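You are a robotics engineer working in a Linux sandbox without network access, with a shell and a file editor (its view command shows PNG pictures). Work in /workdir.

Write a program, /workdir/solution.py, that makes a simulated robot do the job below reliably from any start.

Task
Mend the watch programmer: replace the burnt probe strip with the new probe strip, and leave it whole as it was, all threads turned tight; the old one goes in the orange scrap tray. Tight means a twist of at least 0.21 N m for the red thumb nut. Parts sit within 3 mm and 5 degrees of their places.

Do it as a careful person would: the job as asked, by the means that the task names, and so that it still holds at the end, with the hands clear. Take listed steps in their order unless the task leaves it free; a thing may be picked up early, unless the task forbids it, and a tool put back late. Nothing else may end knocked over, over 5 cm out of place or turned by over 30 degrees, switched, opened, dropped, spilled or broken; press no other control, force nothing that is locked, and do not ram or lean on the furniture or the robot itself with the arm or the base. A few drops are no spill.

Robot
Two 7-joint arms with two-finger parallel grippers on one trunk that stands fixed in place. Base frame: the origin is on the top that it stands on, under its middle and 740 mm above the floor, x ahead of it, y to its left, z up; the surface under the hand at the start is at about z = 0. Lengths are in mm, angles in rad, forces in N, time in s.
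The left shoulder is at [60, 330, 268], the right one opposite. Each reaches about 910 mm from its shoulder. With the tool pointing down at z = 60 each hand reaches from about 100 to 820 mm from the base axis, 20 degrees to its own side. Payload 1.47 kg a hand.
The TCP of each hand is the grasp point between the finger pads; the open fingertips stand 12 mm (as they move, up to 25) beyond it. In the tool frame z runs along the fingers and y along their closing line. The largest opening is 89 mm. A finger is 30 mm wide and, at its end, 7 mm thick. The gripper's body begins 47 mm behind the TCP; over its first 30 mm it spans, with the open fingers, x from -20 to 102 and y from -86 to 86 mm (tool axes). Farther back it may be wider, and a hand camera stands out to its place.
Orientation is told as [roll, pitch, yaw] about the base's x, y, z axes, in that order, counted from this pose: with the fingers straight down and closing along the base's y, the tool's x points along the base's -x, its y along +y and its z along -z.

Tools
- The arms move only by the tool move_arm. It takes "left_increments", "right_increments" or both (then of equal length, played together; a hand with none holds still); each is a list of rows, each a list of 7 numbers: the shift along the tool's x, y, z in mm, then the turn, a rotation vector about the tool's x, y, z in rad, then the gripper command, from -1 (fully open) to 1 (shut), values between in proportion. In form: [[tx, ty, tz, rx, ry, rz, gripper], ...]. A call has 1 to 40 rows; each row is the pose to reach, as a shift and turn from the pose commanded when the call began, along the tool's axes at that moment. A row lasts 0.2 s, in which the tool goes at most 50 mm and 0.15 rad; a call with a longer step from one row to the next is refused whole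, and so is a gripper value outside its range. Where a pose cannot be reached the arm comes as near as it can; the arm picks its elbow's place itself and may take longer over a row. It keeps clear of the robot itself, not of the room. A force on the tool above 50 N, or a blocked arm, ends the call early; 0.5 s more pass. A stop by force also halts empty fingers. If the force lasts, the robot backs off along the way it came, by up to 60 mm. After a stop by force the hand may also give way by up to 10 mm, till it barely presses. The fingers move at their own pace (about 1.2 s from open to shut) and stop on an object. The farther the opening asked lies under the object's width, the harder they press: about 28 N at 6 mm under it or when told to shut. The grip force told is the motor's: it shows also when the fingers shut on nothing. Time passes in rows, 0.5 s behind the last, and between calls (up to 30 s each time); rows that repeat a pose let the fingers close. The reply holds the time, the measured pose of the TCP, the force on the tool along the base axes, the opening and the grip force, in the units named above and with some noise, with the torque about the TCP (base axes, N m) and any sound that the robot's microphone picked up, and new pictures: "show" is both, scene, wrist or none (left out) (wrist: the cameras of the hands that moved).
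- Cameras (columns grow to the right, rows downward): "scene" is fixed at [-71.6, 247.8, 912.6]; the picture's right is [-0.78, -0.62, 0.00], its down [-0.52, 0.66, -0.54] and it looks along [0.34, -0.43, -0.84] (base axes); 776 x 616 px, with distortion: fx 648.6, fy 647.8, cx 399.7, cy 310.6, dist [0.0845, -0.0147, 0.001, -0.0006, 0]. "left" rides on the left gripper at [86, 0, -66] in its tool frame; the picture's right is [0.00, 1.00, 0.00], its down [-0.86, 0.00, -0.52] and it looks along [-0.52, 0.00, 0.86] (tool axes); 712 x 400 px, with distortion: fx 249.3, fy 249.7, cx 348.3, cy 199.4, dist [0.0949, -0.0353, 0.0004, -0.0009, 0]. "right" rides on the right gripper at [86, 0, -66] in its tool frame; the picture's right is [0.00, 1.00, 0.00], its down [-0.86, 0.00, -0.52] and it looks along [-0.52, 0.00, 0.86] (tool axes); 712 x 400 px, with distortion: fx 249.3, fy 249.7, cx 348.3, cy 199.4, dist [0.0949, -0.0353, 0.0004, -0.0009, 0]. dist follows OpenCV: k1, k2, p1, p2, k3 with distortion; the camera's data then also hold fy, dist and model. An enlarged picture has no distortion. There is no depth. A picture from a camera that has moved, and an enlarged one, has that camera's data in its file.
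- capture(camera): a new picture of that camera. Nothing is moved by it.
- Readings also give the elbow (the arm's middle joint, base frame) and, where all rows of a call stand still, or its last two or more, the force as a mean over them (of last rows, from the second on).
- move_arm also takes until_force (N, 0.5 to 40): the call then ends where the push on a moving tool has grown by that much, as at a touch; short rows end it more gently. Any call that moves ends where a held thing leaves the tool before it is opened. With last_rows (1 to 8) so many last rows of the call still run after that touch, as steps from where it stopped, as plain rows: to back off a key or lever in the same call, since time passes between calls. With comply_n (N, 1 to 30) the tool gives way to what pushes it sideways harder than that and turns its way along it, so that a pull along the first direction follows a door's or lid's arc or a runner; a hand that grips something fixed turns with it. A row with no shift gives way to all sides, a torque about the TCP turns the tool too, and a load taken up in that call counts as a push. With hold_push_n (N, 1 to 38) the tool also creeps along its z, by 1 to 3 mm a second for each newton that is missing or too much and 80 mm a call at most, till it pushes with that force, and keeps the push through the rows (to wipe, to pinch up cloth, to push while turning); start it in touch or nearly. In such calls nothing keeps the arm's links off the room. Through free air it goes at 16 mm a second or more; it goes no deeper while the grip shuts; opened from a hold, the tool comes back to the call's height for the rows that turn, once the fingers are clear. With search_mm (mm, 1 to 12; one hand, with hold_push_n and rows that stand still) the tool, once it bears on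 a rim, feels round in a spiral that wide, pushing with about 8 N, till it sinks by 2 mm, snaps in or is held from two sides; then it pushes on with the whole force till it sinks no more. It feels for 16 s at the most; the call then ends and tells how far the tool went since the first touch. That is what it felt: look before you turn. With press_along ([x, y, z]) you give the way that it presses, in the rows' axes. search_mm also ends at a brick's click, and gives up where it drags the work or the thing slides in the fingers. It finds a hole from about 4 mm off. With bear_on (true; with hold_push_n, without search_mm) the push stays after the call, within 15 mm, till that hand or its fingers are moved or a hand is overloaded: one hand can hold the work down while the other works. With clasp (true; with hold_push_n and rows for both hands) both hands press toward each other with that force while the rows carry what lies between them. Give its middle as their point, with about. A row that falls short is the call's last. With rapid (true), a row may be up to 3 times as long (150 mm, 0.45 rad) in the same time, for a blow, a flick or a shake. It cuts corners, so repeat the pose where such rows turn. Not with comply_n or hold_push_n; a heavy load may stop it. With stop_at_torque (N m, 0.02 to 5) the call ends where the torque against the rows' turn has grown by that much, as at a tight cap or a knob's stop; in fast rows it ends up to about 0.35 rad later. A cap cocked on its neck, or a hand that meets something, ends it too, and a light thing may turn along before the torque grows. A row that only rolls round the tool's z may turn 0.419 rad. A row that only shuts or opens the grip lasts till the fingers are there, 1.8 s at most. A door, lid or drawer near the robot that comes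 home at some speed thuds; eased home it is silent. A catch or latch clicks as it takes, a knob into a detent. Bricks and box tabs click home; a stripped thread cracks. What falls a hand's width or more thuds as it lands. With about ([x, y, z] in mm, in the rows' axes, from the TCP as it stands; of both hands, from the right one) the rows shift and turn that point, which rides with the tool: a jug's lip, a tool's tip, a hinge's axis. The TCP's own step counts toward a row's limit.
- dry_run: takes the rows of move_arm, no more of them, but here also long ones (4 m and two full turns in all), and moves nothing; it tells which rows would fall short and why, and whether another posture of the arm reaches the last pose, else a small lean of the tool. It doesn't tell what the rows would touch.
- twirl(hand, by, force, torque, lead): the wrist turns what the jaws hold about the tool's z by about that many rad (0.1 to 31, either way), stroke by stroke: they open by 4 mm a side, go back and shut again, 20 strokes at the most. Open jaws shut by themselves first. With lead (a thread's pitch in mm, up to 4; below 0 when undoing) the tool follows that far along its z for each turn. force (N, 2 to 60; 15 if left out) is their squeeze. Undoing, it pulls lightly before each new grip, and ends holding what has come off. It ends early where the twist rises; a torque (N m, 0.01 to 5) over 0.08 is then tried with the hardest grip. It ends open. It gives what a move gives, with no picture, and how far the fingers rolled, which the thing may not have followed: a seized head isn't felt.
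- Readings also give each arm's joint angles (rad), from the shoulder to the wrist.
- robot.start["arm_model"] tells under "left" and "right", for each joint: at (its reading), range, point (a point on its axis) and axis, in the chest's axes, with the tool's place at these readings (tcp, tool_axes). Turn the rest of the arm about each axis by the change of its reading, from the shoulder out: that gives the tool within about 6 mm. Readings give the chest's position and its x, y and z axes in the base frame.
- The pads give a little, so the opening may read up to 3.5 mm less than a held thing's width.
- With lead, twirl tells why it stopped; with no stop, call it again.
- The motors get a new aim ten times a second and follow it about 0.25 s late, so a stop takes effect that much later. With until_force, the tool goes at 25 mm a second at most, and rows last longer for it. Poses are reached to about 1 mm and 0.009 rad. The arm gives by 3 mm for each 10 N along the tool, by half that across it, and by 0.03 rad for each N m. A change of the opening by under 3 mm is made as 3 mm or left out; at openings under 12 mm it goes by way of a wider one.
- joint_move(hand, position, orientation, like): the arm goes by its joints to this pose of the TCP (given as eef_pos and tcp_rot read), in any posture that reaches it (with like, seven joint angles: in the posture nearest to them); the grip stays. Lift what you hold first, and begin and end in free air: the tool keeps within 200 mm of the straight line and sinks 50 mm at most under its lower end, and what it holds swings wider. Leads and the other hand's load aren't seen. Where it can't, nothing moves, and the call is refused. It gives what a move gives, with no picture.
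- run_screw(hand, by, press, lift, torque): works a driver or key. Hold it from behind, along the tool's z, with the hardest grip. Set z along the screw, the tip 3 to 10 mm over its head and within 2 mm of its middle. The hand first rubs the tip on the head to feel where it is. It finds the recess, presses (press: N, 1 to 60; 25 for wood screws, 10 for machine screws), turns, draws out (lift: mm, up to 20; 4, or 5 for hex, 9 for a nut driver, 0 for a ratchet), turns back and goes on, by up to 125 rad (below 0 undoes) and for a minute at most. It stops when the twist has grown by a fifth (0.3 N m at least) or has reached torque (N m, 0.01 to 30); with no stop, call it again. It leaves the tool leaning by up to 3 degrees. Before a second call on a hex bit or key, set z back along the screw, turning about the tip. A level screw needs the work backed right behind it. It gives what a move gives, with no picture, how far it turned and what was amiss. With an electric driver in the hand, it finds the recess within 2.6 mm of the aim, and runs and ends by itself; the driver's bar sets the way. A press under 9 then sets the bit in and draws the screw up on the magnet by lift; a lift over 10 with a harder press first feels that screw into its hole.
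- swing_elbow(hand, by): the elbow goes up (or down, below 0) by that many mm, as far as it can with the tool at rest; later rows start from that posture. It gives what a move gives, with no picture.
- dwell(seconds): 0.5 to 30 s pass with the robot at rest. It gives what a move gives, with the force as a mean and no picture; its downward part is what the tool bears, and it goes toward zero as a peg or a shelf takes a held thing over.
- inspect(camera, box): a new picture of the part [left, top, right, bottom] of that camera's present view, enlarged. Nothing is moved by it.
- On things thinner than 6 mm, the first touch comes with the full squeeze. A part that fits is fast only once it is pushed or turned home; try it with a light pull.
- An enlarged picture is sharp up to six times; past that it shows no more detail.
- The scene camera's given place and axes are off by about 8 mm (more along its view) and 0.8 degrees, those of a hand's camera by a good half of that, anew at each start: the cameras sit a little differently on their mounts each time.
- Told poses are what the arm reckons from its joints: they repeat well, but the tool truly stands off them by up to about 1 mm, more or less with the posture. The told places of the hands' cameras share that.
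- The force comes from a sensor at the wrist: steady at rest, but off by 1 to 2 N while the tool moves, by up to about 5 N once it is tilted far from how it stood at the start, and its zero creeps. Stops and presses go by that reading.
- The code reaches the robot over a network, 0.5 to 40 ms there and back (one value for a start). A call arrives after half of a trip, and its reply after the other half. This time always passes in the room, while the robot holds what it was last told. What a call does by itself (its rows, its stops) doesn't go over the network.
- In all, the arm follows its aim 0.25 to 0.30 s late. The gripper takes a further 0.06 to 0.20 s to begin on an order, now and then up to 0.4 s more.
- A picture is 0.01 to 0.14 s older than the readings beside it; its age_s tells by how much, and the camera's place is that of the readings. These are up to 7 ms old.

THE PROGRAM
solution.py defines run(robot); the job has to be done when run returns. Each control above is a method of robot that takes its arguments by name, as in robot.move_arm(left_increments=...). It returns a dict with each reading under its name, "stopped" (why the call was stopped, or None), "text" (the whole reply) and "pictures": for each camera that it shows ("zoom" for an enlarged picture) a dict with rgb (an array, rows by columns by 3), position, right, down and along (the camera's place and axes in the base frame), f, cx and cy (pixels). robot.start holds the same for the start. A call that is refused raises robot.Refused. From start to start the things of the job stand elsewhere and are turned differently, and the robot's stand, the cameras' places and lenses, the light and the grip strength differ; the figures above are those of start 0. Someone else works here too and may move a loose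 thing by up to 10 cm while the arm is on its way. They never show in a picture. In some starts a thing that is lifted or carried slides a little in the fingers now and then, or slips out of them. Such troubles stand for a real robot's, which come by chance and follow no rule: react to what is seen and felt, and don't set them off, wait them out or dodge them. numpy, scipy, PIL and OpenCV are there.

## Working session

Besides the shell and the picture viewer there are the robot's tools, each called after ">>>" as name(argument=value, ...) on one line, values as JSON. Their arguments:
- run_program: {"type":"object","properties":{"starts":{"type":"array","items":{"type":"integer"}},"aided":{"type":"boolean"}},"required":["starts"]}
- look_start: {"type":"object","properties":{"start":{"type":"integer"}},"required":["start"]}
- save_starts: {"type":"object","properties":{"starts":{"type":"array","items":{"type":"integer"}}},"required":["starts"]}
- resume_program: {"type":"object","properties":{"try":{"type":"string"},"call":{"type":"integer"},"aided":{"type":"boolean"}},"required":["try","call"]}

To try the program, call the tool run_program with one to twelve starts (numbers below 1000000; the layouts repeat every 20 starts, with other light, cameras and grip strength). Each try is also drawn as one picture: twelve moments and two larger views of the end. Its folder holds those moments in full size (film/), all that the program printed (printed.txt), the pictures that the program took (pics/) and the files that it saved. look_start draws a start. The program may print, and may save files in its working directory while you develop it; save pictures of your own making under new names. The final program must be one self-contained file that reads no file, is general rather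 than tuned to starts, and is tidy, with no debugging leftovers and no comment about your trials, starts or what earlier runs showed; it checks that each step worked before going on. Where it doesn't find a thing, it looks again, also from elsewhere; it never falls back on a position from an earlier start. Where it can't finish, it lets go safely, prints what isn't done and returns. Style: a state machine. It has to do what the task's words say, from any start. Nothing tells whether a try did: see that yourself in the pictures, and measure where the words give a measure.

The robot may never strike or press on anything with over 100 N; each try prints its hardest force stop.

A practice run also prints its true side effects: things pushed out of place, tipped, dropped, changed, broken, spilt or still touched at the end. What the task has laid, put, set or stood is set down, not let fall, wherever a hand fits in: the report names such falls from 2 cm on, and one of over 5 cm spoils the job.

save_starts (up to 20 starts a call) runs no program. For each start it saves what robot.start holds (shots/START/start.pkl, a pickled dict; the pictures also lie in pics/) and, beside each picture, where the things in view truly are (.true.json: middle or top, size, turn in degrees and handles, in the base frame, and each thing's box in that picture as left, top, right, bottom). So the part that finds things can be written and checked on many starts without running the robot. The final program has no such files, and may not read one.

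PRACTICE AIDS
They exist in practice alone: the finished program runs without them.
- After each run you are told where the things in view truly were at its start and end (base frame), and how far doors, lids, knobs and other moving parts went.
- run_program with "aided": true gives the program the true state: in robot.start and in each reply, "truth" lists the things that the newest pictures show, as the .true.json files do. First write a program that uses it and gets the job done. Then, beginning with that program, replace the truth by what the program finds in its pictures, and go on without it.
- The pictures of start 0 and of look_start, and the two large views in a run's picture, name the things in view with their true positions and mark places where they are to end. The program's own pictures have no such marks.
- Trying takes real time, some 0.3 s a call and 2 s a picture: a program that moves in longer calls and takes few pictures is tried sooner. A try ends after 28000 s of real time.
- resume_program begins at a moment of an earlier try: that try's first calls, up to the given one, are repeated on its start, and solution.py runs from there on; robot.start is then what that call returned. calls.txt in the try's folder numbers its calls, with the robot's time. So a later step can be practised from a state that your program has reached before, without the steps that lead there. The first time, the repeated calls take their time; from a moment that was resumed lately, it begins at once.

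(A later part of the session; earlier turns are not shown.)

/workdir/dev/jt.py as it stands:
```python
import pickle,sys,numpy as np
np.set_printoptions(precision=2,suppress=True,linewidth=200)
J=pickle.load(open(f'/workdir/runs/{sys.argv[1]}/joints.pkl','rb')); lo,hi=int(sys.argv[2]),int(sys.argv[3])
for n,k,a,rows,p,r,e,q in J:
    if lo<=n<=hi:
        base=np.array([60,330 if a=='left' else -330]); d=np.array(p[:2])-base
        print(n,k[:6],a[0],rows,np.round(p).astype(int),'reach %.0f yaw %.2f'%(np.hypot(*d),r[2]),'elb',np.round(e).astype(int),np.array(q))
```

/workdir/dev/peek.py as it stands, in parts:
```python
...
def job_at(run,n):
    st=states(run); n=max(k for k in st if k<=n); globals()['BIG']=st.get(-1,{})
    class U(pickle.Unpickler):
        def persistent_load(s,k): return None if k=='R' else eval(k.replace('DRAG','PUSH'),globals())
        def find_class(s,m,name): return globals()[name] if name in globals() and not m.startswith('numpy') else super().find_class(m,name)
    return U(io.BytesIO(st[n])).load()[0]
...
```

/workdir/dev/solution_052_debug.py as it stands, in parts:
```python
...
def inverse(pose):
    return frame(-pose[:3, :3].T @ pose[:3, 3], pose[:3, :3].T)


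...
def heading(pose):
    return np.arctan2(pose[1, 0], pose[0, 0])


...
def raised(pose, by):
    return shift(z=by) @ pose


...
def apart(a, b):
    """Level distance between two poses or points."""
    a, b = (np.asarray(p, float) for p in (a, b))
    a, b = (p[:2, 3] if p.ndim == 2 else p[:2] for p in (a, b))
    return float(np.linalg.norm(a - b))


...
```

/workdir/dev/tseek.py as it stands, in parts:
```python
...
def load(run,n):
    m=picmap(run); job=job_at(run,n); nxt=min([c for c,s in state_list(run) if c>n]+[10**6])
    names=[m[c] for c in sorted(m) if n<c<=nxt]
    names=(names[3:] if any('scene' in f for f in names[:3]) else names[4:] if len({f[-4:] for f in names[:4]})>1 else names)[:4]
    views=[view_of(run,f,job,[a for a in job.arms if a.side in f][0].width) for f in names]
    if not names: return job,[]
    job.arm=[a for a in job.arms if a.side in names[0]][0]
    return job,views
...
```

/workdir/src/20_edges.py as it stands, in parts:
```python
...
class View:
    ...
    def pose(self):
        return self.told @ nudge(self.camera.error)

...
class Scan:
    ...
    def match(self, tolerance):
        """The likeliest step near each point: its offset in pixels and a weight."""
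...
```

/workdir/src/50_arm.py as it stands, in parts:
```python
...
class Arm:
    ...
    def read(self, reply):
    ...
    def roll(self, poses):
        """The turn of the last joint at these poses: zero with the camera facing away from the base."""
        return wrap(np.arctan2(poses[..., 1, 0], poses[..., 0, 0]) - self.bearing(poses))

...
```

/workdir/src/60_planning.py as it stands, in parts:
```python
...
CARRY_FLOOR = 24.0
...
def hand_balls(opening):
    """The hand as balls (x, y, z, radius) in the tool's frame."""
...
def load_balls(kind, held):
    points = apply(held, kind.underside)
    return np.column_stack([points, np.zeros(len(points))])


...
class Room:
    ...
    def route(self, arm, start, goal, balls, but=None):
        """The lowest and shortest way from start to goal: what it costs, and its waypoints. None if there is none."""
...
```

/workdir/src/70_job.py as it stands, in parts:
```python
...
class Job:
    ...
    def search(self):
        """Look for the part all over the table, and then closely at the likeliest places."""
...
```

```bash
cd /workdir && sed -n 55,110p runs/059_start138/log.txt | cut -c1-230; python3 dev/jt.py 059_start138 170 200
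```

```text
   fit 0.91 [ 0.3  0.4 -0. ] [ 0  0 -5] at [330.4  44.8  66. ]
   off [[-112.7, 0.9, 0.0], [113.3, -0.1, -0.0]]
[163 341s] GRASP  
   fit 0.89 [-1.4 -0.4 -0. ] [ 0  0 -1] at [329.9  46.2  66. ]
   fit 0.50 [-0.   0.1  0. ] [0 0 2] at [330.6  44.8  66. ]
   seen 0.49 [-0.   -0.01  0.48]
[172 349s] LIFT  
   share 0.49 of 0.49
   hold d [ 0.  -0.  -0.9] [ 0 -5  0]
[174 351s] CARRY  
   share 0.50 of 0.49
   hold d [ 0.  -0.1 -2.7] [ 0 -7 -1]
[176 356s] LOWER  
   !! 179 stopped in row 1 (right hand): the arm was blocked (forearm on something outside); the commanded pose is now the measured one ([-18.9, -482.0, 511.0], [0.876, -0.728, -0.792, 3.159, -0.794, 0.714, -0.677])
   !! 180 stopped in row 1 (right hand): the arm was blocked (forearm on something outside); the commanded pose is now the measured one ([-18.9, -482.9, 511.3], [0.876, -0.73, -0.791, 3.159, -0.798, 0.726, -0.675])
   !! 181 stopped in row 1 (right hand): the arm was blocked (forearm on something outside); the commanded pose is now the measured one ([-18.0, -482.9, 511.1], [0.876, -0.728, -0.794, 3.159, -0.801, 0.731, -0.674])
   down [-4.5 -5.6  5.9] [ 0.3  0.1 -2. ] [-0.01  0.05  0.  ]
[181 360s] RELEASE  
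   !! 183 stopped in row 2 (right hand): the arm was blocked (forearm on something outside); the commanded pose is now the measured one ([-18.9, -482.9, 510.9], [0.873, -0.73, -0.791, 3.161, -0.801, 0.737, -0.674])
[183 362s] VERIFY  
   fit 0.75 [ 5.9 -5.2  0. ] [0 0 3] at [ 234.8 -253.9    0. ]
Done: clamp bar on the table.
[184 362s] SIGHT nest plate right tool [0. 0.] roll 0.6 -> TABLE [176.  56.] -90 roll 0.3
   !! 186 stopped in row 2 (right hand): the arm was blocked (forearm on something outside); the commanded pose is now the measured one ([-19.8, -482.1, 511.0], [0.869, -0.73, -0.794, 3.161, -0.815, 0.75, -0.672])
   !! 187 stopped in row 2 (right hand): the arm was blocked; the commanded pose is now the measured one ([-18.1, -482.0, 511.0], [0.874, -0.728, -0.792, 3.156, -0.808, 0.749, -0.667])
Setback in SIGHT: stopped in row 2 (right hand): the arm was blocked; the commanded pose is now the measured one
[187 367s] RECOVER  
   !! 189 stopped in row 2 (right hand): the arm was blocked (forearm on something outside); the commanded pose is now the measured one ([-20.1, -482.0, 511.2], [0.871, -0.731, -0.782, 3.157, -0.806, 0.768, -0.672])
[189 369s] FIND  
   !! 190 stopped in row 2 (right hand): the arm was blocked (forearm on something outside); the commanded pose is now the measured one ([-20.9, -483.0, 511.0], [0.869, -0.735, -0.771, 3.156, -0.801, 0.787, -0.674])
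   fit 0.86 [-0.1 -0.   0.9] [-3  1  0] at [329.9  45.5  47.9]
   fit 0.23 [-0.5  1.1  0.1] [15  1  1] at [276.4 141.8  29.6]
   fit 0.34 [-1.  -3.4  1.7] [-3  5  5] at [392.3 147.4  30.4]
   fit 0.37 [ 0.6 -2.7 -3.6] [17 -4  8] at [413.  121.8  22.8]
   fit 0.24 [0.3 0.6 0.1] [ 6  3 -7] at [276.1  93.1  29.1]
   fit 0.39 [0.5 0.2 0.1] [17  3 -3] at [384.3  90.5  29.8]
   fit 0.42 [ 1.2 -3.2 -0.6] [ 25 -10  21] at [409.9 103.1  20.8]
   fit 0.30 [-0.6  0.1 -0.4] [ 4 -2 -2] at [276.2  43.   28.6]
   fit 0.43 [ 0.4 -0.   0.6] [24 -3  4] at [384.4  42.7  30. ]
   fit 0.35 [ 3.7  3.8 -3. ] [15 -2 12] at [411.8  51.1  32.3]
   fit 0.28 [-0.5  0.  -0.8] [30  2  2] at [276.2  -0.7  30. ]
   fit 0.37 [0.2 0.5 0.9] [35  0 -2] at [384.3  -5.2  29.5]
   fit 0.39 [-0.8 -0.5  0.1] [-7 -1 10] at [406.8  -1.4  28. ]
   fit 0.27 [-1.1  0.5 -0.8] [28  3  0] at [275.9 -46.5  30.5]
   fit 0.32 [-2.1  0.3  0.8] [41 -8  7] at [383.9 -50.8  28.2]
   fit 0.30 [-1.5  1.5  0.3] [ 8 -7  1] at [406.3 -48.6  29.9]
   fit 0.86 [ 0.5 -0.6  0.6] [ 3 -1 -5] at [329.9  45.5  47.9]
   fit 0.67 [ 0.6  0.6 -0.3] [-3  0  6] at [329.9  45.5  55.6]
   fit 0.45 [-0.5 -0.3  0.6] [-3 19  8] at [329.8  47.8  46.6]
   fit 0.39 [0.4 0.2 0.9] [-13  -2  -7] at [327.6  34.7  49.6]
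   fit 0.50 [ 0.6 -0.1  0.6] [-24 -19  -2] at [329.4  44.5  45.9]
   fit 0.47 [-0.5 -0.1  0.1] [11 19  4] at [327.7  45.5  50.2]
   fit 0.39 [-0.   0.2  1.2] [-17  -5  -5] at [385.2  32.3  55.1]
   fit 0.37 [-0.1 -0.2 -0.1] [-9 18 -4] at [383.9  30.9  57.5]
   fit 0.57 [ 0.6 -0.1  0.6] [26 -5 16] at [360.7  49.9  21.6]
   fit 0.34 [-0.8  2.5 -0.1] [-17 -12 -10] at [354.4  47.1  22.4]
170 move_a r 7 [331  45  96] reach 462 yaw -1.58 elb [ 132 -257  547] [ 0.62  0.18  0.33  2.24 -0.09  0.73 -0.55]
171 move_a r 1 [330  45  96] reach 462 yaw -1.58 elb [ 132 -257  547] [ 0.62  0.18  0.33  2.24 -0.09  0.73 -0.55]
173 move_a r 7 [330  44 130] reach 462 yaw -1.58 elb [ 117 -269  554] [ 0.61  0.11  0.34  2.21 -0.06  0.83 -0.58]
175 move_a r 18 [ 239 -249   56] reach 197 yaw -1.58 elb [ -42 -475  507] [ 0.79 -0.78 -0.61  3.16 -0.62  0.76 -0.76]
177 move_a r 1 [ 240 -249   57] reach 197 yaw -1.58 elb [ -42 -481  504] [ 0.8  -0.79 -0.65  3.16 -0.64  0.77 -0.75]
178 move_a r 4 [ 240 -249   43] reach 197 yaw -1.58 elb [ -20 -479  513] [ 0.86 -0.72 -0.76  3.16 -0.77  0.7  -0.69]
179 move_a r 15 [ 238 -250   42] reach 195 yaw -1.58 elb [ -19 -482  511] [ 0.88 -0.73 -0.79  3.16 -0.79  0.71 -0.68]
180 move_a r 15 [ 237 -252   41] reach 193 yaw -1.58 elb [ -19 -483  511] [ 0.88 -0.73 -0.79  3.16 -0.8   0.73 -0.68]
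181 move_a r 14 [ 236 -254   40] reach 191 yaw -1.58 elb [ -18 -483  511] [ 0.88 -0.73 -0.79  3.16 -0.8   0.73 -0.67]
182 move_a r 1 [ 237 -254   40] reach 192 yaw -1.58 elb [ -19 -483  511] [ 0.87 -0.73 -0.8   3.16 -0.81  0.72 -0.67]
183 move_a r 6 [ 235 -255   40] reach 190 yaw -1.58 elb [ -19 -483  511] [ 0.87 -0.73 -0.79  3.16 -0.8   0.74 -0.67]
185 swing_ r 0 [ 234 -256   39] reach 190 yaw -1.57 elb [ -20 -482  511] [ 0.87 -0.73 -0.79  3.16 -0.81  0.74 -0.68]
186 move_a r 20 [ 234 -260   38] reach 187 yaw -1.57 elb [ -20 -482  511] [ 0.87 -0.73 -0.79  3.16 -0.81  0.75 -0.67]
187 move_a r 2 [ 235 -258   40] reach 189 yaw -1.58 elb [ -18 -482  511] [ 0.87 -0.73 -0.79  3.16 -0.81  0.75 -0.67]
188 move_a r 1 [ 235 -258   40] reach 189 yaw -1.58 elb [ -18 -482  511] [ 0.88 -0.73 -0.79  3.16 -0.81  0.75 -0.67]
189 move_a r 4 [ 233 -261   39] reach 186 yaw -1.57 elb [ -20 -482  511] [ 0.87 -0.73 -0.78  3.16 -0.81  0.77 -0.67]
190 move_a r 8 [ 232 -264   40] reach 184 yaw -1.57 elb [ -21 -483  511] [ 0.87 -0.73 -0.77  3.16 -0.8   0.79 -0.67]
191 joint_ r 0 [ 270 -330  620] reach 210 yaw 3.14 elb [ -91 -330  525] [-0.   -0.71  0.    1.52  0.    1.93  0.  ]
192 joint_ l 0 [271  32 350] reach 366 yaw 0.22 elb [ 22 376 560] [ 0.92 -0.38  0.03  2.06  0.01  1.46 -1.97]
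193 move_a l 6 [272  31 231] reach 366 yaw 0.23 elb [ 27 369 561] [ 0.91 -0.35  0.04  2.38  0.01  1.11 -1.97]
195 move_a l 18 [334 -15 190] reach 440 yaw 1.63 elb [ 82 299 563] [ 0.78 -0.05  0.13  2.21  0.01  0.98 -0.62]
197 move_a l 16 [389  38 230] reach 440 yaw 3.03 elb [ 76 312 565] [ 0.63 -0.1   0.09  2.14  0.02  1.1   0.6 ]
199 move_a l 18 [347 103 190] reach 366 yaw -1.86 elb [ 21 343 563] [ 0.51 -0.31  0.15  2.47  0.06  0.98  1.91]
```

```bash
cd /workdir && python3 dev/jt.py 059_start132 299 312; python3 - <<'E'
import pickle,glob,numpy as np
np.set_printoptions(precision=2,suppress=True,linewidth=200)
rows=[]
for f in sorted(glob.glob('runs/059_*/joints.pkl')):
    J=pickle.load(open(f,'rb'))
    for n,k,a,r_,p,r,e,q in J:
        base=np.array([60,330 if a=='left' else -330]); d=np.array(p[:2])-base
        if np.hypot(*d)<250 and p[2]<70 and abs(r[0])+abs(r[1])<0.1 or (abs(q[3])>3.05):
            rows.append((f[14:17],n,a[0],round(np.hypot(*d)),round(p[2]),q[2],q[3],q[6]))
last=None
for r in rows:
    if last is None or r[0]!=last[0] or abs(r[3]-last[3])>8 or abs(r[4]-last[4])>15: print(r); last=r
E
```

```text
300 move_a r 1 [ 332 -140   74] reach 332 yaw -1.56 elb [  69 -334  566] [ 0.78 -0.16 -0.18  2.72 -0.06  0.58 -0.93]
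302 move_a r 40 [ 205 -229   59] reach 176 yaw -2.23 elb [  69 -600  144] [ 1.41 -2.03 -1.45  3.16 -1.46  2.    0.51]
303 move_a r 19 [ 204 -235   59] reach 172 yaw -2.25 elb [  66 -602  146] [ 1.4  -2.02 -1.44  3.15 -1.44  2.    0.52]
304 move_a r 1 [ 203 -235   62] reach 171 yaw -2.25 elb [  66 -604  152] [ 1.4  -2.   -1.41  3.16 -1.41  1.99  0.52]
306 move_a r 25 [ 172 -573   63] reach 267 yaw 2.39 elb [-214 -447  273] [ 0.23 -1.59 -1.38  2.79 -1.41  1.73  0.63]
308 move_a r 2 [ 175 -576   63] reach 271 yaw 2.37 elb [-187 -495  293] [ 0.41 -1.52 -1.4   2.63 -1.29  1.81  0.69]
309 move_a r 5 [ 174 -575   46] reach 271 yaw 2.37 elb [-188 -493  290] [ 0.41 -1.52 -1.46  2.64 -1.34  1.77  0.69]
310 move_a r 15 [ 174 -576   32] reach 271 yaw 2.37 elb [-189 -493  284] [ 0.4  -1.53 -1.51  2.65 -1.39  1.76  0.68]
311 move_a r 1 [ 174 -576   32] reach 271 yaw 2.37 elb [-189 -493  284] [ 0.4  -1.53 -1.51  2.65 -1.39  1.76  0.68]
312 move_a r 6 [ 175 -572  126] reach 268 yaw 2.38 elb [-215 -445  277] [ 0.24 -1.62 -1.13  2.76 -1.22  1.79  0.64]
('132', 134, 'r', 236, 52, -0.347, 3.053, 1.34)
('132', 138, 'r', 238, 36, -0.335, 3.056, 1.44)
('132', 302, 'r', 176, 59, -1.454, 3.156, 0.506)
('132', 478, 'r', 237, 50, -0.072, 3.06, -1.602)
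('132', 482, 'r', 237, 28, -0.077, 3.067, -1.592)
('133', 39, 'r', 191, 135, 0.054, 3.065, 1.984)
('133', 78, 'r', 217, 51, 0.211, 3.124, 0.483)
('133', 82, 'r', 217, 28, 0.222, 3.135, 0.478)
('133', 85, 'r', 217, 78, 0.201, 3.096, 0.475)
('133', 91, 'r', 171, 134, 0.087, 3.112, 1.728)
('133', 95, 'r', 171, 111, 0.372, 3.163, 1.522)
('133', 122, 'r', 170, 134, -0.374, 3.105, -1.48)
('133', 124, 'r', 219, 52, -0.236, 3.115, 1.145)
('133', 128, 'r', 221, 36, -0.176, 3.114, 1.428)
('133', 132, 'r', 221, 78, -0.147, 3.086, 1.438)
('133', 138, 'r', 211, 117, -0.11, 3.051, -0.853)
('133', 142, 'r', 211, 97, -0.124, 3.087, -0.866)
('133', 159, 'r', 210, 114, -0.112, 3.058, -0.88)
('133', 160, 'r', 210, 91, -0.117, 3.1, -0.88)
('133', 164, 'r', 211, 70, -0.122, 3.133, -0.88)
('133', 181, 'r', 211, 107, -0.157, 3.063, 2.32)
('133', 182, 'r', 211, 84, -0.161, 3.101, 2.318)
('133', 186, 'r', 211, 61, -0.175, 3.129, 2.307)
('133', 215, 'r', 212, 79, -0.777, 3.074, -0.445)
('133', 220, 'r', 212, 63, -0.817, 3.079, -0.431)
('133', 292, 'r', 210, 97, -0.721, 3.053, -0.466)
('133', 300, 'r', 216, 77, -0.702, 3.065, -1.155)
('133', 304, 'r', 217, 49, -0.784, 3.084, -1.131)
('133', 308, 'r', 218, 28, -0.834, 3.086, -1.115)
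('133', 350, 'r', 222, 51, -1.384, 2.985, -0.421)
('133', 354, 'r', 222, 28, -1.504, 2.988, -0.414)
('133', 363, 'r', 170, 131, -0.81, 3.053, -1.058)
('133', 378, 'r', 170, 115, -0.187, 3.159, 1.93)
('134', 41, 'r', 190, 135, 0.066, 3.063, 1.986)
('134', 97, 'r', 171, 157, 0.031, 3.053, 1.766)
('134', 98, 'r', 170, 134, 0.037, 3.117, 1.765)
('134', 100, 'r', 170, 112, 0.319, 3.161, 1.564)
('134', 127, 'r', 170, 134, -0.382, 3.103, -1.487)
('134', 129, 'r', 208, 52, -0.391, 3.14, 0.878)
('134', 133, 'r', 206, 36, -0.349, 3.161, 1.958)
('134', 137, 'r', 205, 78, -0.332, 3.126, 1.983)
('134', 148, 'r', 211, 96, -0.302, 3.087, -0.731)
('134', 169, 'r', 210, 70, -0.264, 3.121, -0.773)
('134', 186, 'r', 212, 106, -0.236, 3.067, 2.375)
('134', 187, 'r', 212, 84, -0.265, 3.103, 2.386)
('134', 191, 'r', 211, 60, -0.274, 3.131, 2.381)
('134', 221, 'r', 242, 69, -0.606, 3.009, -0.445)
('134', 258, 'r', 210, 100, -0.546, 3.068, -0.579)
('134', 259, 'r', 210, 78, -0.583, 3.1, -0.576)
('134', 295, 'r', 210, 101, -0.593, 3.065, -0.555)
('134', 354, 'r', 206, 49, -1.34, 3.044, -0.56)
('134', 358, 'r', 206, 28, -1.464, 3.047, -0.548)
('134', 365, 'r', 171, 131, -0.747, 3.063, -1.141)
('134', 383, 'r', 170, 115, -0.155, 3.161, 1.913)
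('135', 199, 'r', 228, 72, -0.421, 3.058, 0.047)
('135', 201, 'r', 235, 48, -0.278, 3.063, 0.264)
('135', 204, 'r', 235, 32, -0.288, 3.068, 0.262)
('135', 239, 'l', 203, 121, -0.019, 3.068, -1.157)
('135', 242, 'l', 202, 70, -0.028, 3.156, -1.164)
('135', 243, 'l', 203, 48, -0.478, 3.157, -0.902)
('135', 247, 'l', 203, 27, -0.531, 3.163, -0.862)
('135', 276, 'r', 236, 68, -0.028, 3.049, 0.133)
('135', 277, 'r', 235, 45, -0.031, 3.067, 0.134)
('135', 281, 'r', 236, 22, -0.033, 3.068, 0.136)
('135', 286, 'r', 239, 70, 0.023, 3.04, -0.466)
('136', 132, 'r', 241, 52, -0.712, 3.018, 1.213)
('137', 269, 'l', 185, 121, 0.014, 3.108, -0.887)
('137', 272, 'l', 186, 71, -0.771, 3.159, -0.386)
('137', 273, 'l', 185, 48, -1.239, 3.133, -0.131)
('137', 277, 'l', 186, 27, -1.379, 3.129, -0.091)
('138', 145, 'r', 210, 52, -0.154, 3.147, -1.141)
('138', 148, 'r', 228, 52, 0.052, 3.087, 0.508)
('138', 149, 'r', 238, 52, 0.148, 3.053, 1.042)
('138', 153, 'r', 246, 36, 0.255, 3.033, 1.55)
('138', 175, 'r', 197, 56, -0.611, 3.159, -0.759)
('138', 181, 'r', 191, 40, -0.794, 3.159, -0.674)
('138', 253, 'l', 194, 121, 0.024, 3.086, 0.707)
('138', 256, 'l', 202, 72, 0.021, 3.154, 0.689)
('138', 257, 'l', 202, 49, -0.503, 3.157, 1.014)
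('138', 261, 'l', 202, 26, -0.581, 3.161, 1.061)
('138', 475, 'r', 246, 50, -0.086, 3.03, -1.593)
('138', 478, 'r', 247, 28, -0.096, 3.033, -1.595)
('139', 96, 'l', 247, 50, -0.304, 3.026, -0.349)
('139', 99, 'l', 234, 51, -0.524, 3.053, -1.285)
('139', 102, 'l', 233, 34, -0.541, 3.061, -1.286)
('139', 225, 'l', 206, 121, 0.007, 3.058, -0.569)
('139', 228, 'l', 205, 71, 0.009, 3.14, -0.552)
('139', 229, 'l', 206, 48, 0.215, 3.159, -0.679)
('139', 382, 'l', 234, 73, 0.061, 3.053, 1.428)
('139', 383, 'l', 234, 50, 0.068, 3.072, 1.424)
('139', 387, 'l', 234, 28, 0.086, 3.082, 1.435)
('140', 97, 'l', 241, 51, -0.269, 3.039, -1.41)
('140', 101, 'l', 241, 35, -0.297, 3.047, -1.515)
('140', 118, 'r', 202, 112, 0.063, 3.084, 1.765)
('140', 148, 'r', 208, 76, -0.998, 3.058, -0.56)
('140', 150, 'r', 210, 53, -0.45, 3.138, -0.337)
('140', 153, 'r', 232, 53, 0.021, 3.074, 0.49)
('140', 154, 'r', 244, 53, 0.152, 3.037, 1.049)
('140', 165, 'r', 221, 102, 0.065, 3.053, 0.353)
('140', 238, 'r', 239, 38, -0.489, 3.042, -1.724)
('140', 417, 'r', 203, 124, 0.255, 3.054, -2.002)
('141', 95, 'l', 246, 52, 0.007, 3.03, -1.536)
('141', 99, 'l', 246, 36, 0.009, 3.037, -1.534)
('141', 145, 'r', 210, 76, -0.365, 3.11, -0.986)
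('141', 148, 'r', 218, 52, -0.091, 3.121, -0.017)
('141', 149, 'r', 227, 52, 0.01, 3.087, 0.518)
('141', 150, 'r', 236, 52, 0.122, 3.063, 1.047)
('141', 154, 'r', 240, 36, 0.227, 3.053, 1.321)
('141', 161, 'r', 216, 105, 0.072, 3.058, 0.23)
('141', 199, 'r', 240, 47, 0.52, 3.032, -0.51)
('141', 201, 'r', 215, 46, 0.23, 3.124, -0.002)
('141', 204, 'r', 215, 30, 0.239, 3.131, -0.005)
('141', 241, 'l', 232, 72, -0.021, 3.058, -0.173)
('141', 242, 'l', 231, 48, -0.019, 3.079, -0.171)
('141', 245, 'l', 233, 26, -0.021, 3.082, -0.173)
('141', 270, 'r', 215, 67, 0.017, 3.117, 0.124)
('141', 271, 'r', 215, 44, 0.019, 3.135, 0.122)
('141', 273, 'r', 216, 23, 0.023, 3.138, 0.122)
('141', 385, 'r', 210, 113, -0.391, 3.053, 0.977)
('141', 400, 'r', 240, 51, -0.005, 3.047, -1.576)
('141', 404, 'r', 240, 29, 0.0, 3.053, -1.557)
('142', 249, 'l', 208, 121, 0.037, 3.054, 0.255)
('142', 252, 'l', 208, 71, 0.047, 3.131, 0.269)
('142', 253, 'l', 208, 48, 0.051, 3.154, 0.267)
('142', 255, 'l', 208, 26, 0.206, 3.161, 0.173)
('143', 39, 'r', 190, 135, 0.063, 3.07, 1.995)
('143', 91, 'r', 171, 133, -0.557, 3.086, 2.255)
('143', 93, 'r', 171, 111, -0.604, 3.136, 2.241)
('143', 145, 'r', 215, 55, -1.108, 3.053, 0.852)
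('143', 148, 'r', 216, 39, -1.189, 3.054, 0.874)
('143', 162, 'r', 211, 70, -1.265, 3.012, -0.08)
('143', 182, 'r', 211, 106, 0.068, 3.072, 2.168)
('143', 183, 'r', 212, 83, 0.077, 3.107, 2.164)
('143', 187, 'r', 212, 61, 0.086, 3.133, 2.161)
('143', 246, 'r', 211, 112, 0.019, 3.058, -0.96)
('143', 255, 'r', 210, 79, 0.024, 3.115, -0.955)
('143', 268, 'r', 215, 52, 0.548, 3.11, -0.18)
('143', 270, 'r', 215, 30, 0.524, 3.121, -0.159)
('143', 280, 'r', 211, 112, -0.019, 3.063, -0.929)
('143', 346, 'r', 214, 79, -0.826, 3.056, -1.026)
('143', 350, 'r', 215, 51, -0.913, 3.077, -0.991)
('143', 353, 'r', 214, 28, -0.993, 3.084, -0.97)
('143', 358, 'r', 171, 140, -0.407, 3.079, -1.463)
('143', 363, 'r', 171, 120, -0.438, 3.131, -1.47)
```

```bash
cd /workdir && python3 - <<'E'
import glob,re
for f in sorted(glob.glob('runs/05[0239]_*/log.txt')):
    part=None; out=[]; cur=None
    for l in open(f):
        m=re.search(r'SIGHT (new probe strip|nest plate|clamp bar|watch module \d) (\w+) tool (\[.*?\]) roll (\S+) -> SEAT .*\] (\S+) roll (\S+)',l)
        if m: part=(m.group(1)[:5],m.group(2)[0],m.group(4),m.group(6))
        if '] ENTER' in l and part: cur=[]; out.append((part,cur))
        m=re.match(r'   probe (\(.*?\)) \[(.*?)\]',l)
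        if m and cur is not None: cur.append((m.group(1),float(m.group(2).split()[2])))
    s=[(p,c) for p,c in out if len(c)>1]
    print(f[5:17],len([1 for p,c in out if c]),*[f"{p} {c[-1][0]} n={len(c)}" for p,c in s])
E
```

```text
052_start110 3
052_start111 3
052_start112 3 ('clamp', 'l', '-0.4', '-0.5') (-1, 0) n=3
052_start113 3 ('new p', 'r', '1.0', '0.9') (-1, 0) n=3 ('clamp', 'r', '1.0', '0.9') (1, 0) n=2
052_start114 3 ('nest ', 'r', '0.4', '0.9') (1, 0) n=2
052_start115 3
052_start116 3 ('new p', 'r', '0.9', '0.9') (-1, 0) n=3
052_start117 3
052_start118 3
052_start119 3
053_start120 3
053_start121 3 ('clamp', 'r', '1.0', '0.7') (1, 0) n=2
053_start122 3
053_start123 3
053_start124 3
053_start125 3 ('new p', 'l', '-0.6', '-0.6') (1, 0) n=2 ('nest ', 'l', '-0.8', '-0.6') (1, 0) n=2
053_start126 3
053_start127 3
053_start128 3
053_start129 2
053_start130 3
053_start131 3 ('new p', 'l', '0.4', '0.2') (1, 0) n=2
059_start132 4 ('new p', 'r', '1.7', '1.0') (0, -2) n=7 ('nest ', 'l', '-0.2', '-0.5') (1, 0) n=2
059_start133 3
059_start134 3
059_start135 3 ('new p', 'l', '-1.2', '-0.5') (1, 0) n=2
059_start136 3
059_start137 3
059_start138 3 ('new p', 'l', '0.7', '-0.7') (-1, 0) n=3
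059_start139 3
059_start140 3
059_start141 3
059_start142 3
059_start143 3
```

```bash
cd /workdir && cat dev/peek.py | head -70; cat runs/059_start132/calls.txt | sed -n 299,306p | cut -c1-250
```

```text
"""Offline access to a run: job states, pictures, overlays."""
import glob, io, json, pickle, sys, types
for _f in sorted(glob.glob('/workdir/src/*.py')): exec(open(_f).read())
np.set_printoptions(precision=2,suppress=True,linewidth=180)
def loadpic(path):
    p=json.load(open(path.replace('.png','.json'))); p['rgb']=cv2.imread(path)[...,::-1].copy(); return p
def overlay(view,items,sc=1):
    im=cv2.resize(view.rgb.astype('u1')[...,::-1],None,fx=sc,fy=sc,interpolation=cv2.INTER_CUBIC)
    for shape,pose in items:
        s=Scan(view,shape,pose,1)
        if s.count:
            for u in s.origin: cv2.circle(im,tuple(np.rint(((u+.5)*sc-.5)*16).astype(int)),16,(0,255,255),-1,cv2.LINE_AA,4)
    return im
def tile(ims,cols,out='/workdir/m0.png'):
    h=max(i.shape[0] for i in ims); w=max(i.shape[1] for i in ims)
    W=np.zeros((h*((len(ims)+cols-1)//cols),w*cols,3),'u1')
    for k,i in enumerate(ims): W[k//cols*h:k//cols*h+i.shape[0],k%cols*w:k%cols*w+i.shape[1]]=i
    cv2.imwrite(out,W)
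def ortho(view,pose,xr,yr,z,res):
    X,Y=np.meshgrid(np.arange(xr[0],xr[1],res),np.arange(yr[1],yr[0],-res))
    return view.sample(view.rgb,view.project(apply(pose,np.dstack([X,Y,X*0+z])))).astype('u1')[...,::-1].copy()
def states(run): return pickle.load(open(f'/workdir/runs/{run}/states.pkl','rb'))
def job_at(run,n):
    st=states(run); n=max(k for k in st if k<=n); globals()['BIG']=st.get(-1,{})
    class U(pickle.Unpickler):
        def persistent_load(s,k): return None if k=='R' else eval(k.replace('DRAG','PUSH'),globals())
        def find_class(s,m,name): return globals()[name] if name in globals() and not m.startswith('numpy') else super().find_class(m,name)
    return U(io.BytesIO(st[n])).load()[0]
def view_of(run,name,job,width=None):
    side=name.split('_')[1]
    arm=[a for a in job.arms if a.side==side]
    v=View(loadpic(f'/workdir/runs/{run}/pics/{name}.png'), arm[0].camera if arm else Camera())
    if arm:
        axes=np.column_stack([(0,1,0),(-.857,0,-.516),(-.516,0,.857)])
        v.tool=v.told@inverse(frame((86,0,-66),turn(rotvec(axes))))
        if width:
            a=types.SimpleNamespace(width=width,pose=v.tool); v.blinds=Arm.fingers(a)
    return v
def picmap(run):
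    calls=[l.split() for l in open(f'/workdir/runs/{run}/calls.txt')]
    caps=[int(c[0]) for c in calls if c[-1]=='capture']
    fs=[f.split('/')[-1][:-4] for f in sorted(glob.glob(f'/workdir/runs/{run}/pics/*.png'),key=lambda f:int(f.split('/')[-1].split('_')[0])) if '/000_' not in f]
    caps=caps[len(caps)-len(fs):]
    return dict(zip(caps,fs))
def held_view(run,c,m):
    job=job_at(run,c); arm=job.arm
    v=View(loadpic(f'/workdir/runs/{run}/pics/{m[c]}.png'),arm.camera,arm.fingers()); return job,v
import re
def state_list(run): return [(int(a),b) for a,b in re.findall(r'^\[(\d+) \d+s\] (\w+)',open(f'/workdir/runs/{run}/log.txt').read(),re.M)]
299 547.2 s capture
300 548.4 s move_arm
301 548.5 s capture
302 553.4 s move_arm
303 554.1 s move_arm
304 555.2 s move_arm
305 555.3 s capture
306 561.0 s move_arm
```

```bash
cd /workdir && cat > /tmp/a.py <<'E'
exec(open('/workdir/dev/peek.py').read())
job=job_at('059_start132',301); arm=job.arm; room=job.room
print(arm.side,arm.aim[:3,3],arm.roll(arm.aim),job.goal[:3,3],heading(job.goal))
goal=raised(job.goal,CARRY_FLOOR)@inverse(job.held); print(goal[:3,3],arm.roll(goal),apart(goal,arm.base))
balls=np.vstack([hand_balls(arm.opening),load_balls(job.part.kind,job.held)])
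c,way=room.route(arm,arm.aim,goal,balls,job.part)
for w in way: print(w[:3,3].round(),round(apart(w,arm.base)),round(float(arm.roll(w)),2))
for p in room.parts: print(p.name,p.place,None if p.pose is None else p.pose[:3,3])
E
python3 /tmp/a.py
```

```text
right [ 332.1 -140.5   74.1] 0.9694355362114635 [ 208. -584.    0.] -0.7791595630221915
[ 218.46 -594.9    49.59] 0.2500018144141669 308.7240216151262
[ 332. -141.   74.] 332 0.97
[ 312. -144.   74.] 313 0.76
[ 291. -146.   74.] 295 0.69
[ 269. -149.   74.] 276 0.65
[ 247. -152.   74.] 258 0.61
[ 224. -155.   74.] 239 0.57
[ 201. -160.   56.] 221 0.54
[ 183. -160.   56.] 210 0.51
[ 172. -153.   56.] 210 0.49
[ 163. -147.   56.] 210 0.47
[ 160. -145.   56.] 210 0.44
[ 192. -167.   56.] 210 0.42
[ 209. -478.   56.] 210 0.4
[ 119. -531.   56.] 210 0.39
[ 113. -533.   50.] 210 0.37
[ 119. -531.   50.] 210 0.35
[ 131. -537.   50.] 219 0.34
[ 146. -548.   50.] 234 0.32
[ 161. -557.   50.] 249 0.31
[ 176. -567.   50.] 264 0.29
[ 191. -576.   50.] 279 0.28
[ 205. -585.   50.] 294 0.26
[ 218. -595.   50.] 309 0.25
[ 218. -595.   50.] 309 0.25
left thumb nut Place.TABLE [191.87 104.66   0.  ]
right thumb nut Place.TABLE [ 238.44 -486.48    0.  ]
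clamp bar Place.TABLE [368.61 216.23   0.  ]
nest plate Place.TABLE [ 175.27 -104.8     0.  ]
burnt probe strip Place.TRAY [ 379.09 -474.87    4.  ]
new probe strip None [382.85  41.33   0.  ]
watch module 1 Place.SEAT None
watch module 2 Place.SEAT None
watch module 3 Place.SEAT None
watch module 4 Place.SEAT None
```

```bash
cd /workdir && grep -h ELBOW runs/059_*/log.txt; cat dev/ed.py; ls dev; sed -n 110,135p runs/059_start139/log.txt | cut -c1-150 | grep -v "   fit 0.[1-5]"; python3 dev/jt.py 059_start139 222 236
```

```text
ELBOW [('left', 663, 578, 382), ('right', 451, 177, 304)] 0
ELBOW [('left', 568, 512, 24), ('right', 497, 222, 427)] 0
ELBOW [('left', 568, 513, 26), ('right', 498, 208, 449)] 0
ELBOW [('left', 615, 534, 1), ('right', 398, 157, 143)] 14
ELBOW [('left', 617, 497, 332), ('right', 442, 247, 130)] 0
ELBOW [('left', 665, 424, 287), ('right', 246, 178, 421)] 1
ELBOW [('left', 670, 591, 602), ('right', 244, 91, 180)] 2
ELBOW [('left', 353, 208, 108), ('right', 598, 424, 218)] 9
ELBOW [('left', 569, 456, 325), ('right', 396, 147, 145)] 19
ELBOW [('left', 615, 550, 255), ('right', 351, 187, 266)] 11
ELBOW [('left', 717, 558, 447), ('right', 197, 176, 246)] 4
ELBOW [('left', 569, 513, 24), ('right', 496, 209, 162)] 0
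def sub(p,a,b,n=1):
    s=open(p).read(); assert s.count(a)>=1,(p,a); s=s.replace(a,b) if n==0 else s.replace(a,b,n); open(p,'w').write(s)
def between(p,start,end,new):
    s=open(p).read(); i=s.index(start); j=s.index(end,i+1); open(p,'w').write(s[:i]+new+s[j:])
J='/workdir/src/70_job.py'; A='/workdir/src/50_arm.py'; W='/workdir/src/55_wrench.py'; G='/workdir/src/60_planning.py'; P='/workdir/src/45_parts.py'; S='/workdir/src/30_shapes.py'; C='/workdir/src/40_colours.py'; E='/workdir/src/20_edges.py'; F='/workdir/src/10_frames.py'; H='/workdir/src/00_header.py'; D='/workdir/dev/debug.py'
allot.py
base.py
c2.py
cam1.pkl
cams.pkl
cams104.pkl
collect.py
debug.py
dr.sh
drop.py
ed.py
gather.py
geo.py
ik.py
jt.py
lib.py
lint.py
mont.py
old.py
ortho.py
p1.py
p2.py
p3.py
p4.py
p5.py
peek.py
recal.py
res.sh
sm.sh
solution_050.py
solution_052_debug.py
st.py
t1.py
t2.py
t3.py
t4.py
t5.py
t6.py
t7.py
t8.py
tcount.py
thold.py
tnut.py
tseek.py
tsmall.py
x1.py
[218 419s] RELEASE  
[220 422s] VERIFY  
   tray 0.56 [ 604.22 -209.11] 2.3516142946019682
   fit 0.97 [-1.9 -1.6 -0. ] [ 0  0 12] at [ 600.9 -209.     4. ]
Done: burnt probe strip in the scrap tray.
[221 422s] SIGHT new probe strip left tool [-45.   0.] roll -0.6 -> SEAT [344. -17.] 135 roll 0.1
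   fit 0.73 [ 1.7  0.8 -0. ] [ 0  0 28] at [218.4 273.   -0. ]
[226 431s] GRASP  
   fit 0.71 [-0.3  0.3 -0. ] [0 0 0] at [218.3 272.6  -0. ]
   !! 233 left hand out of reach, approached as far as the arm can: row 5 (row 5: the arm would meet the robot's body; short by 6.0 mm and 0.0 rad)
Setback in GRASP: the left arm falls short
[233 437s] RECOVER  
[235 439s] FIND  
   fit 0.88 [ 0.2  0.5 -0.9] [-14  13   6] at [218.3 273.4   1.3]
222 move_a r 6 [ 603 -210  349] reach 556 yaw 2.36 elb [ 204 -339  529] [-0.29  0.35  0.66  1.31 -0.21  1.55  1.13]
223 joint_ r 0 [ 271 -329  619] reach 211 yaw 3.14 elb [ -91 -331  525] [ 0.01 -0.71 -0.    1.52 -0.    1.93  0.01]
224 joint_ l 0 [243 233 349] reach 207 yaw 2.09 elb [-120  424  486] [ 0.48 -0.93  0.    2.4   0.    1.67 -0.57]
225 move_a l 9 [242 233 121] reach 206 yaw 2.09 elb [-117  423  488] [ 0.48 -0.92  0.01  3.06  0.01  1.   -0.57]
228 move_a l 2 [242 235  71] reach 205 yaw 2.12 elb [-80 401 521] [ 0.47 -0.73  0.01  3.14  0.01  0.73 -0.55]
229 move_a l 3 [242 235  48] reach 206 yaw 2.12 elb [-60 362 539] [ 0.35 -0.6   0.21  3.16  0.23  0.58 -0.68]
230 move_a l 2 [242 235  48] reach 206 yaw 2.13 elb [-64 356 537] [ 0.32 -0.61  0.28  3.16  0.29  0.59 -0.71]
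231 move_a l 2 [241 235  49] reach 205 yaw 2.12 elb [-67 357 536] [ 0.32 -0.62  0.28  3.16  0.28  0.61 -0.7 ]
233 move_a l 7 [242 236  39] reach 205 yaw 2.12 elb [-57 337 542] [ 0.24 -0.56  0.41  3.16  0.41  0.55 -0.78]
234 move_a l 1 [242 236  39] reach 205 yaw 2.12 elb [-57 337 542] [ 0.24 -0.56  0.41  3.16  0.41  0.55 -0.78]
235 move_a l 4 [241 235 150] reach 205 yaw 2.12 elb [-160  360  467] [ 0.21 -1.01  0.3   2.99  0.27  1.16 -0.76]
236 swing_ l 0 [241 235 150] reach 205 yaw 2.12 elb [-152  380  471] [ 0.28 -0.99  0.22  2.99  0.19  1.14 -0.7 ]
```

```bash
cd /workdir && grep -h "blocked" runs/0[3-5]*/log.txt | sed 's/.*hand): //; s/; the commanded.*//' | grep -v Setback | sort | uniq -c; grep -l "blocked" runs/0[3-5]*/log.txt | tr '\n' ' '; grep -h "   !! [0-9]* stopped" runs/0[4-5]*/log.txt | sed 's/.*hand): //; s/; the commanded.*//; s/[0-9.]\+/N/g' | sort | uniq -c; cat src/55_wrench.py
```

```text
     19 the arm was blocked
     68 the arm was blocked (forearm on something outside)
      6 the arm was blocked (hand on something outside)
      5 the arm was blocked (upper arm on something outside)
runs/031_start2/log.txt runs/035_start3/log.txt runs/035_start6/log.txt runs/038_start31/log.txt runs/040_start2/log.txt runs/041_start2/log.txt runs/053_start125/log.txt runs/053_start128/log.txt runs/054_start128/log.txt runs/056_start125/log.txt runs/059_start138/log.txt      29 it sank and bears again, or is held from two sides
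      3 the arm was blocked
     43 the arm was blocked (forearm on something outside)
      4 the arm was blocked (upper arm on something outside)
      1 the force on the tool passed its limit at N N (the readings are from after the stop)
     13 the held thing left the tool
    134 the torque grew by the amount asked


# ---------------------------------------------------------------- threads

LEAD = 1.25 / (2 * np.pi)    # mm for each rad
THREAD_LENGTH = 7.4          # from where a nut catches down to its seat
STROKE = 2 * np.pi * 4 / 7   # a whole number of the nut's lobes
UNDO, DO_UP = 1, -1
SEATED = 0.12                # N m


class Wrench:
    """A hand that has a thumb nut on its stud. Turns count anticlockwise from above."""

    def __init__(self, arm, nut, seat_height, middle):
        self.arm = arm
        self.axis = nut[:2, 3].copy()
        self.seat_height = seat_height
        self.rise = nut[2, 3] - seat_height
        self.middle = middle     # of the rolls that the strokes use

    def turn(self, angle, step=0.4, **stops):
        """Turn the nut along its thread. Tells whether one of the stops ended that."""
        arm, start = self.arm, self.arm.aim
        count = int(np.ceil(abs(angle) / step))
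        spoke = start[:3, 3] - np.r_[self.axis, 0]
        stopped = arm.follow([frame(apply(flat(*self.axis, LEAD * part, part), spoke), start[:3, :3]) @ spin(z=-part)
                              for part in angle * np.arange(1, count + 1) / count], **stops)
        self.rise += LEAD * (arm.roll(arm.aim) - arm.roll(start))
        self.axis += 0.05 * np.clip(arm.force[:2], -15, 15)
        return stopped

    def regrip(self, sense):
        """Let go, roll back to where a stroke in this sense begins, and take hold again."""
        arm = self.arm
        centred = downward(*self.axis, self.seat_height + self.rise + NUT.grip_height, heading(arm.aim))
        angle = self.middle - sense * STROKE / 2 - arm.roll(centred)
        rolls = [centred @ spin(z=-part) for part in np.linspace(0, angle, int(abs(angle) / 0.4) + 2)]
        poses = [arm.aim, *rolls, rolls[-1]]
        arm.follow(poses, [NUT.size[1] + 12] * (len(poses) - 1) + [NUT.squeeze])
        if not NUT.is_between(arm.width):
            raise Slipped("the nut is no longer between the fingers")

    def is_fast(self):
        """Pull lightly at the nut, to feel whether its thread holds it."""
        arm, rest, level = self.arm, self.arm.aim, self.arm.pose[2, 3]
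        arm.follow([at_height(rest, level + 1.5)] + [at_height(rest, level + 3)] * 3)
        fast = arm.pose[2, 3] < level + 1.0
        arm.follow([rest])
        return fast

    def run_off(self):
        """Undo the nut till its thread no longer holds it."""
        self.turn(UNDO * 0.4, step=0.1)
        self.turn(UNDO * (STROKE - 0.4))
        while self.rise < THREAD_LENGTH or self.is_fast():
            if self.rise > 2 * THREAD_LENGTH:
                raise Setback("the nut doesn't come off its thread")
            self.regrip(UNDO)
            self.turn(UNDO * STROKE)

    def catch(self):
        """With the nut resting on the start of the thread, press lightly and turn till it holds."""
        arm = self.arm
        for push in (4, 7, 10):
            self.rise = THREAD_LENGTH
            arm.follow([at_height(arm.aim, arm.pose[2, 3] - arm.GIVE * push)] * 2)
            if self.turn(DO_UP * STROKE, step=0.3, stop_at_torque=0.3):
                raise Setback("the nut binds on the start of its thread")
            if self.is_fast():
                return
            self.turn(UNDO * STROKE)
        raise Setback("the nut doesn't catch its thread")

    def run_on(self):
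        """Run the nut down to just above its seat; any farther, a nut on its own would tip the bar up."""
        while self.rise > LEAD * STROKE + 0.2:
            self.regrip(DO_UP)
            self.turn(DO_UP * STROKE)

    def seat(self):
        """Run the nut down till it bears."""
        for _ in range(5):
            if self.turn(DO_UP * STROKE, step=0.1, stop_at_torque=SEATED):
                return
            self.regrip(DO_UP)
        raise Setback("the nut doesn't come to bear")

    def tighten(self, twist):
        """Turn on in small steps till the wrist steadily reads this twist. Gives what it reads."""
        readings = [0.0, 0.0]
        self.regrip(DO_UP)
        for _ in range(int(STROKE / 0.05)):
            self.turn(DO_UP * 0.05)
            readings.append(self.arm.torque[2])
            if np.median(readings[-3:]) >= twist:
                break
        return float(np.median(readings[-3:]))
```

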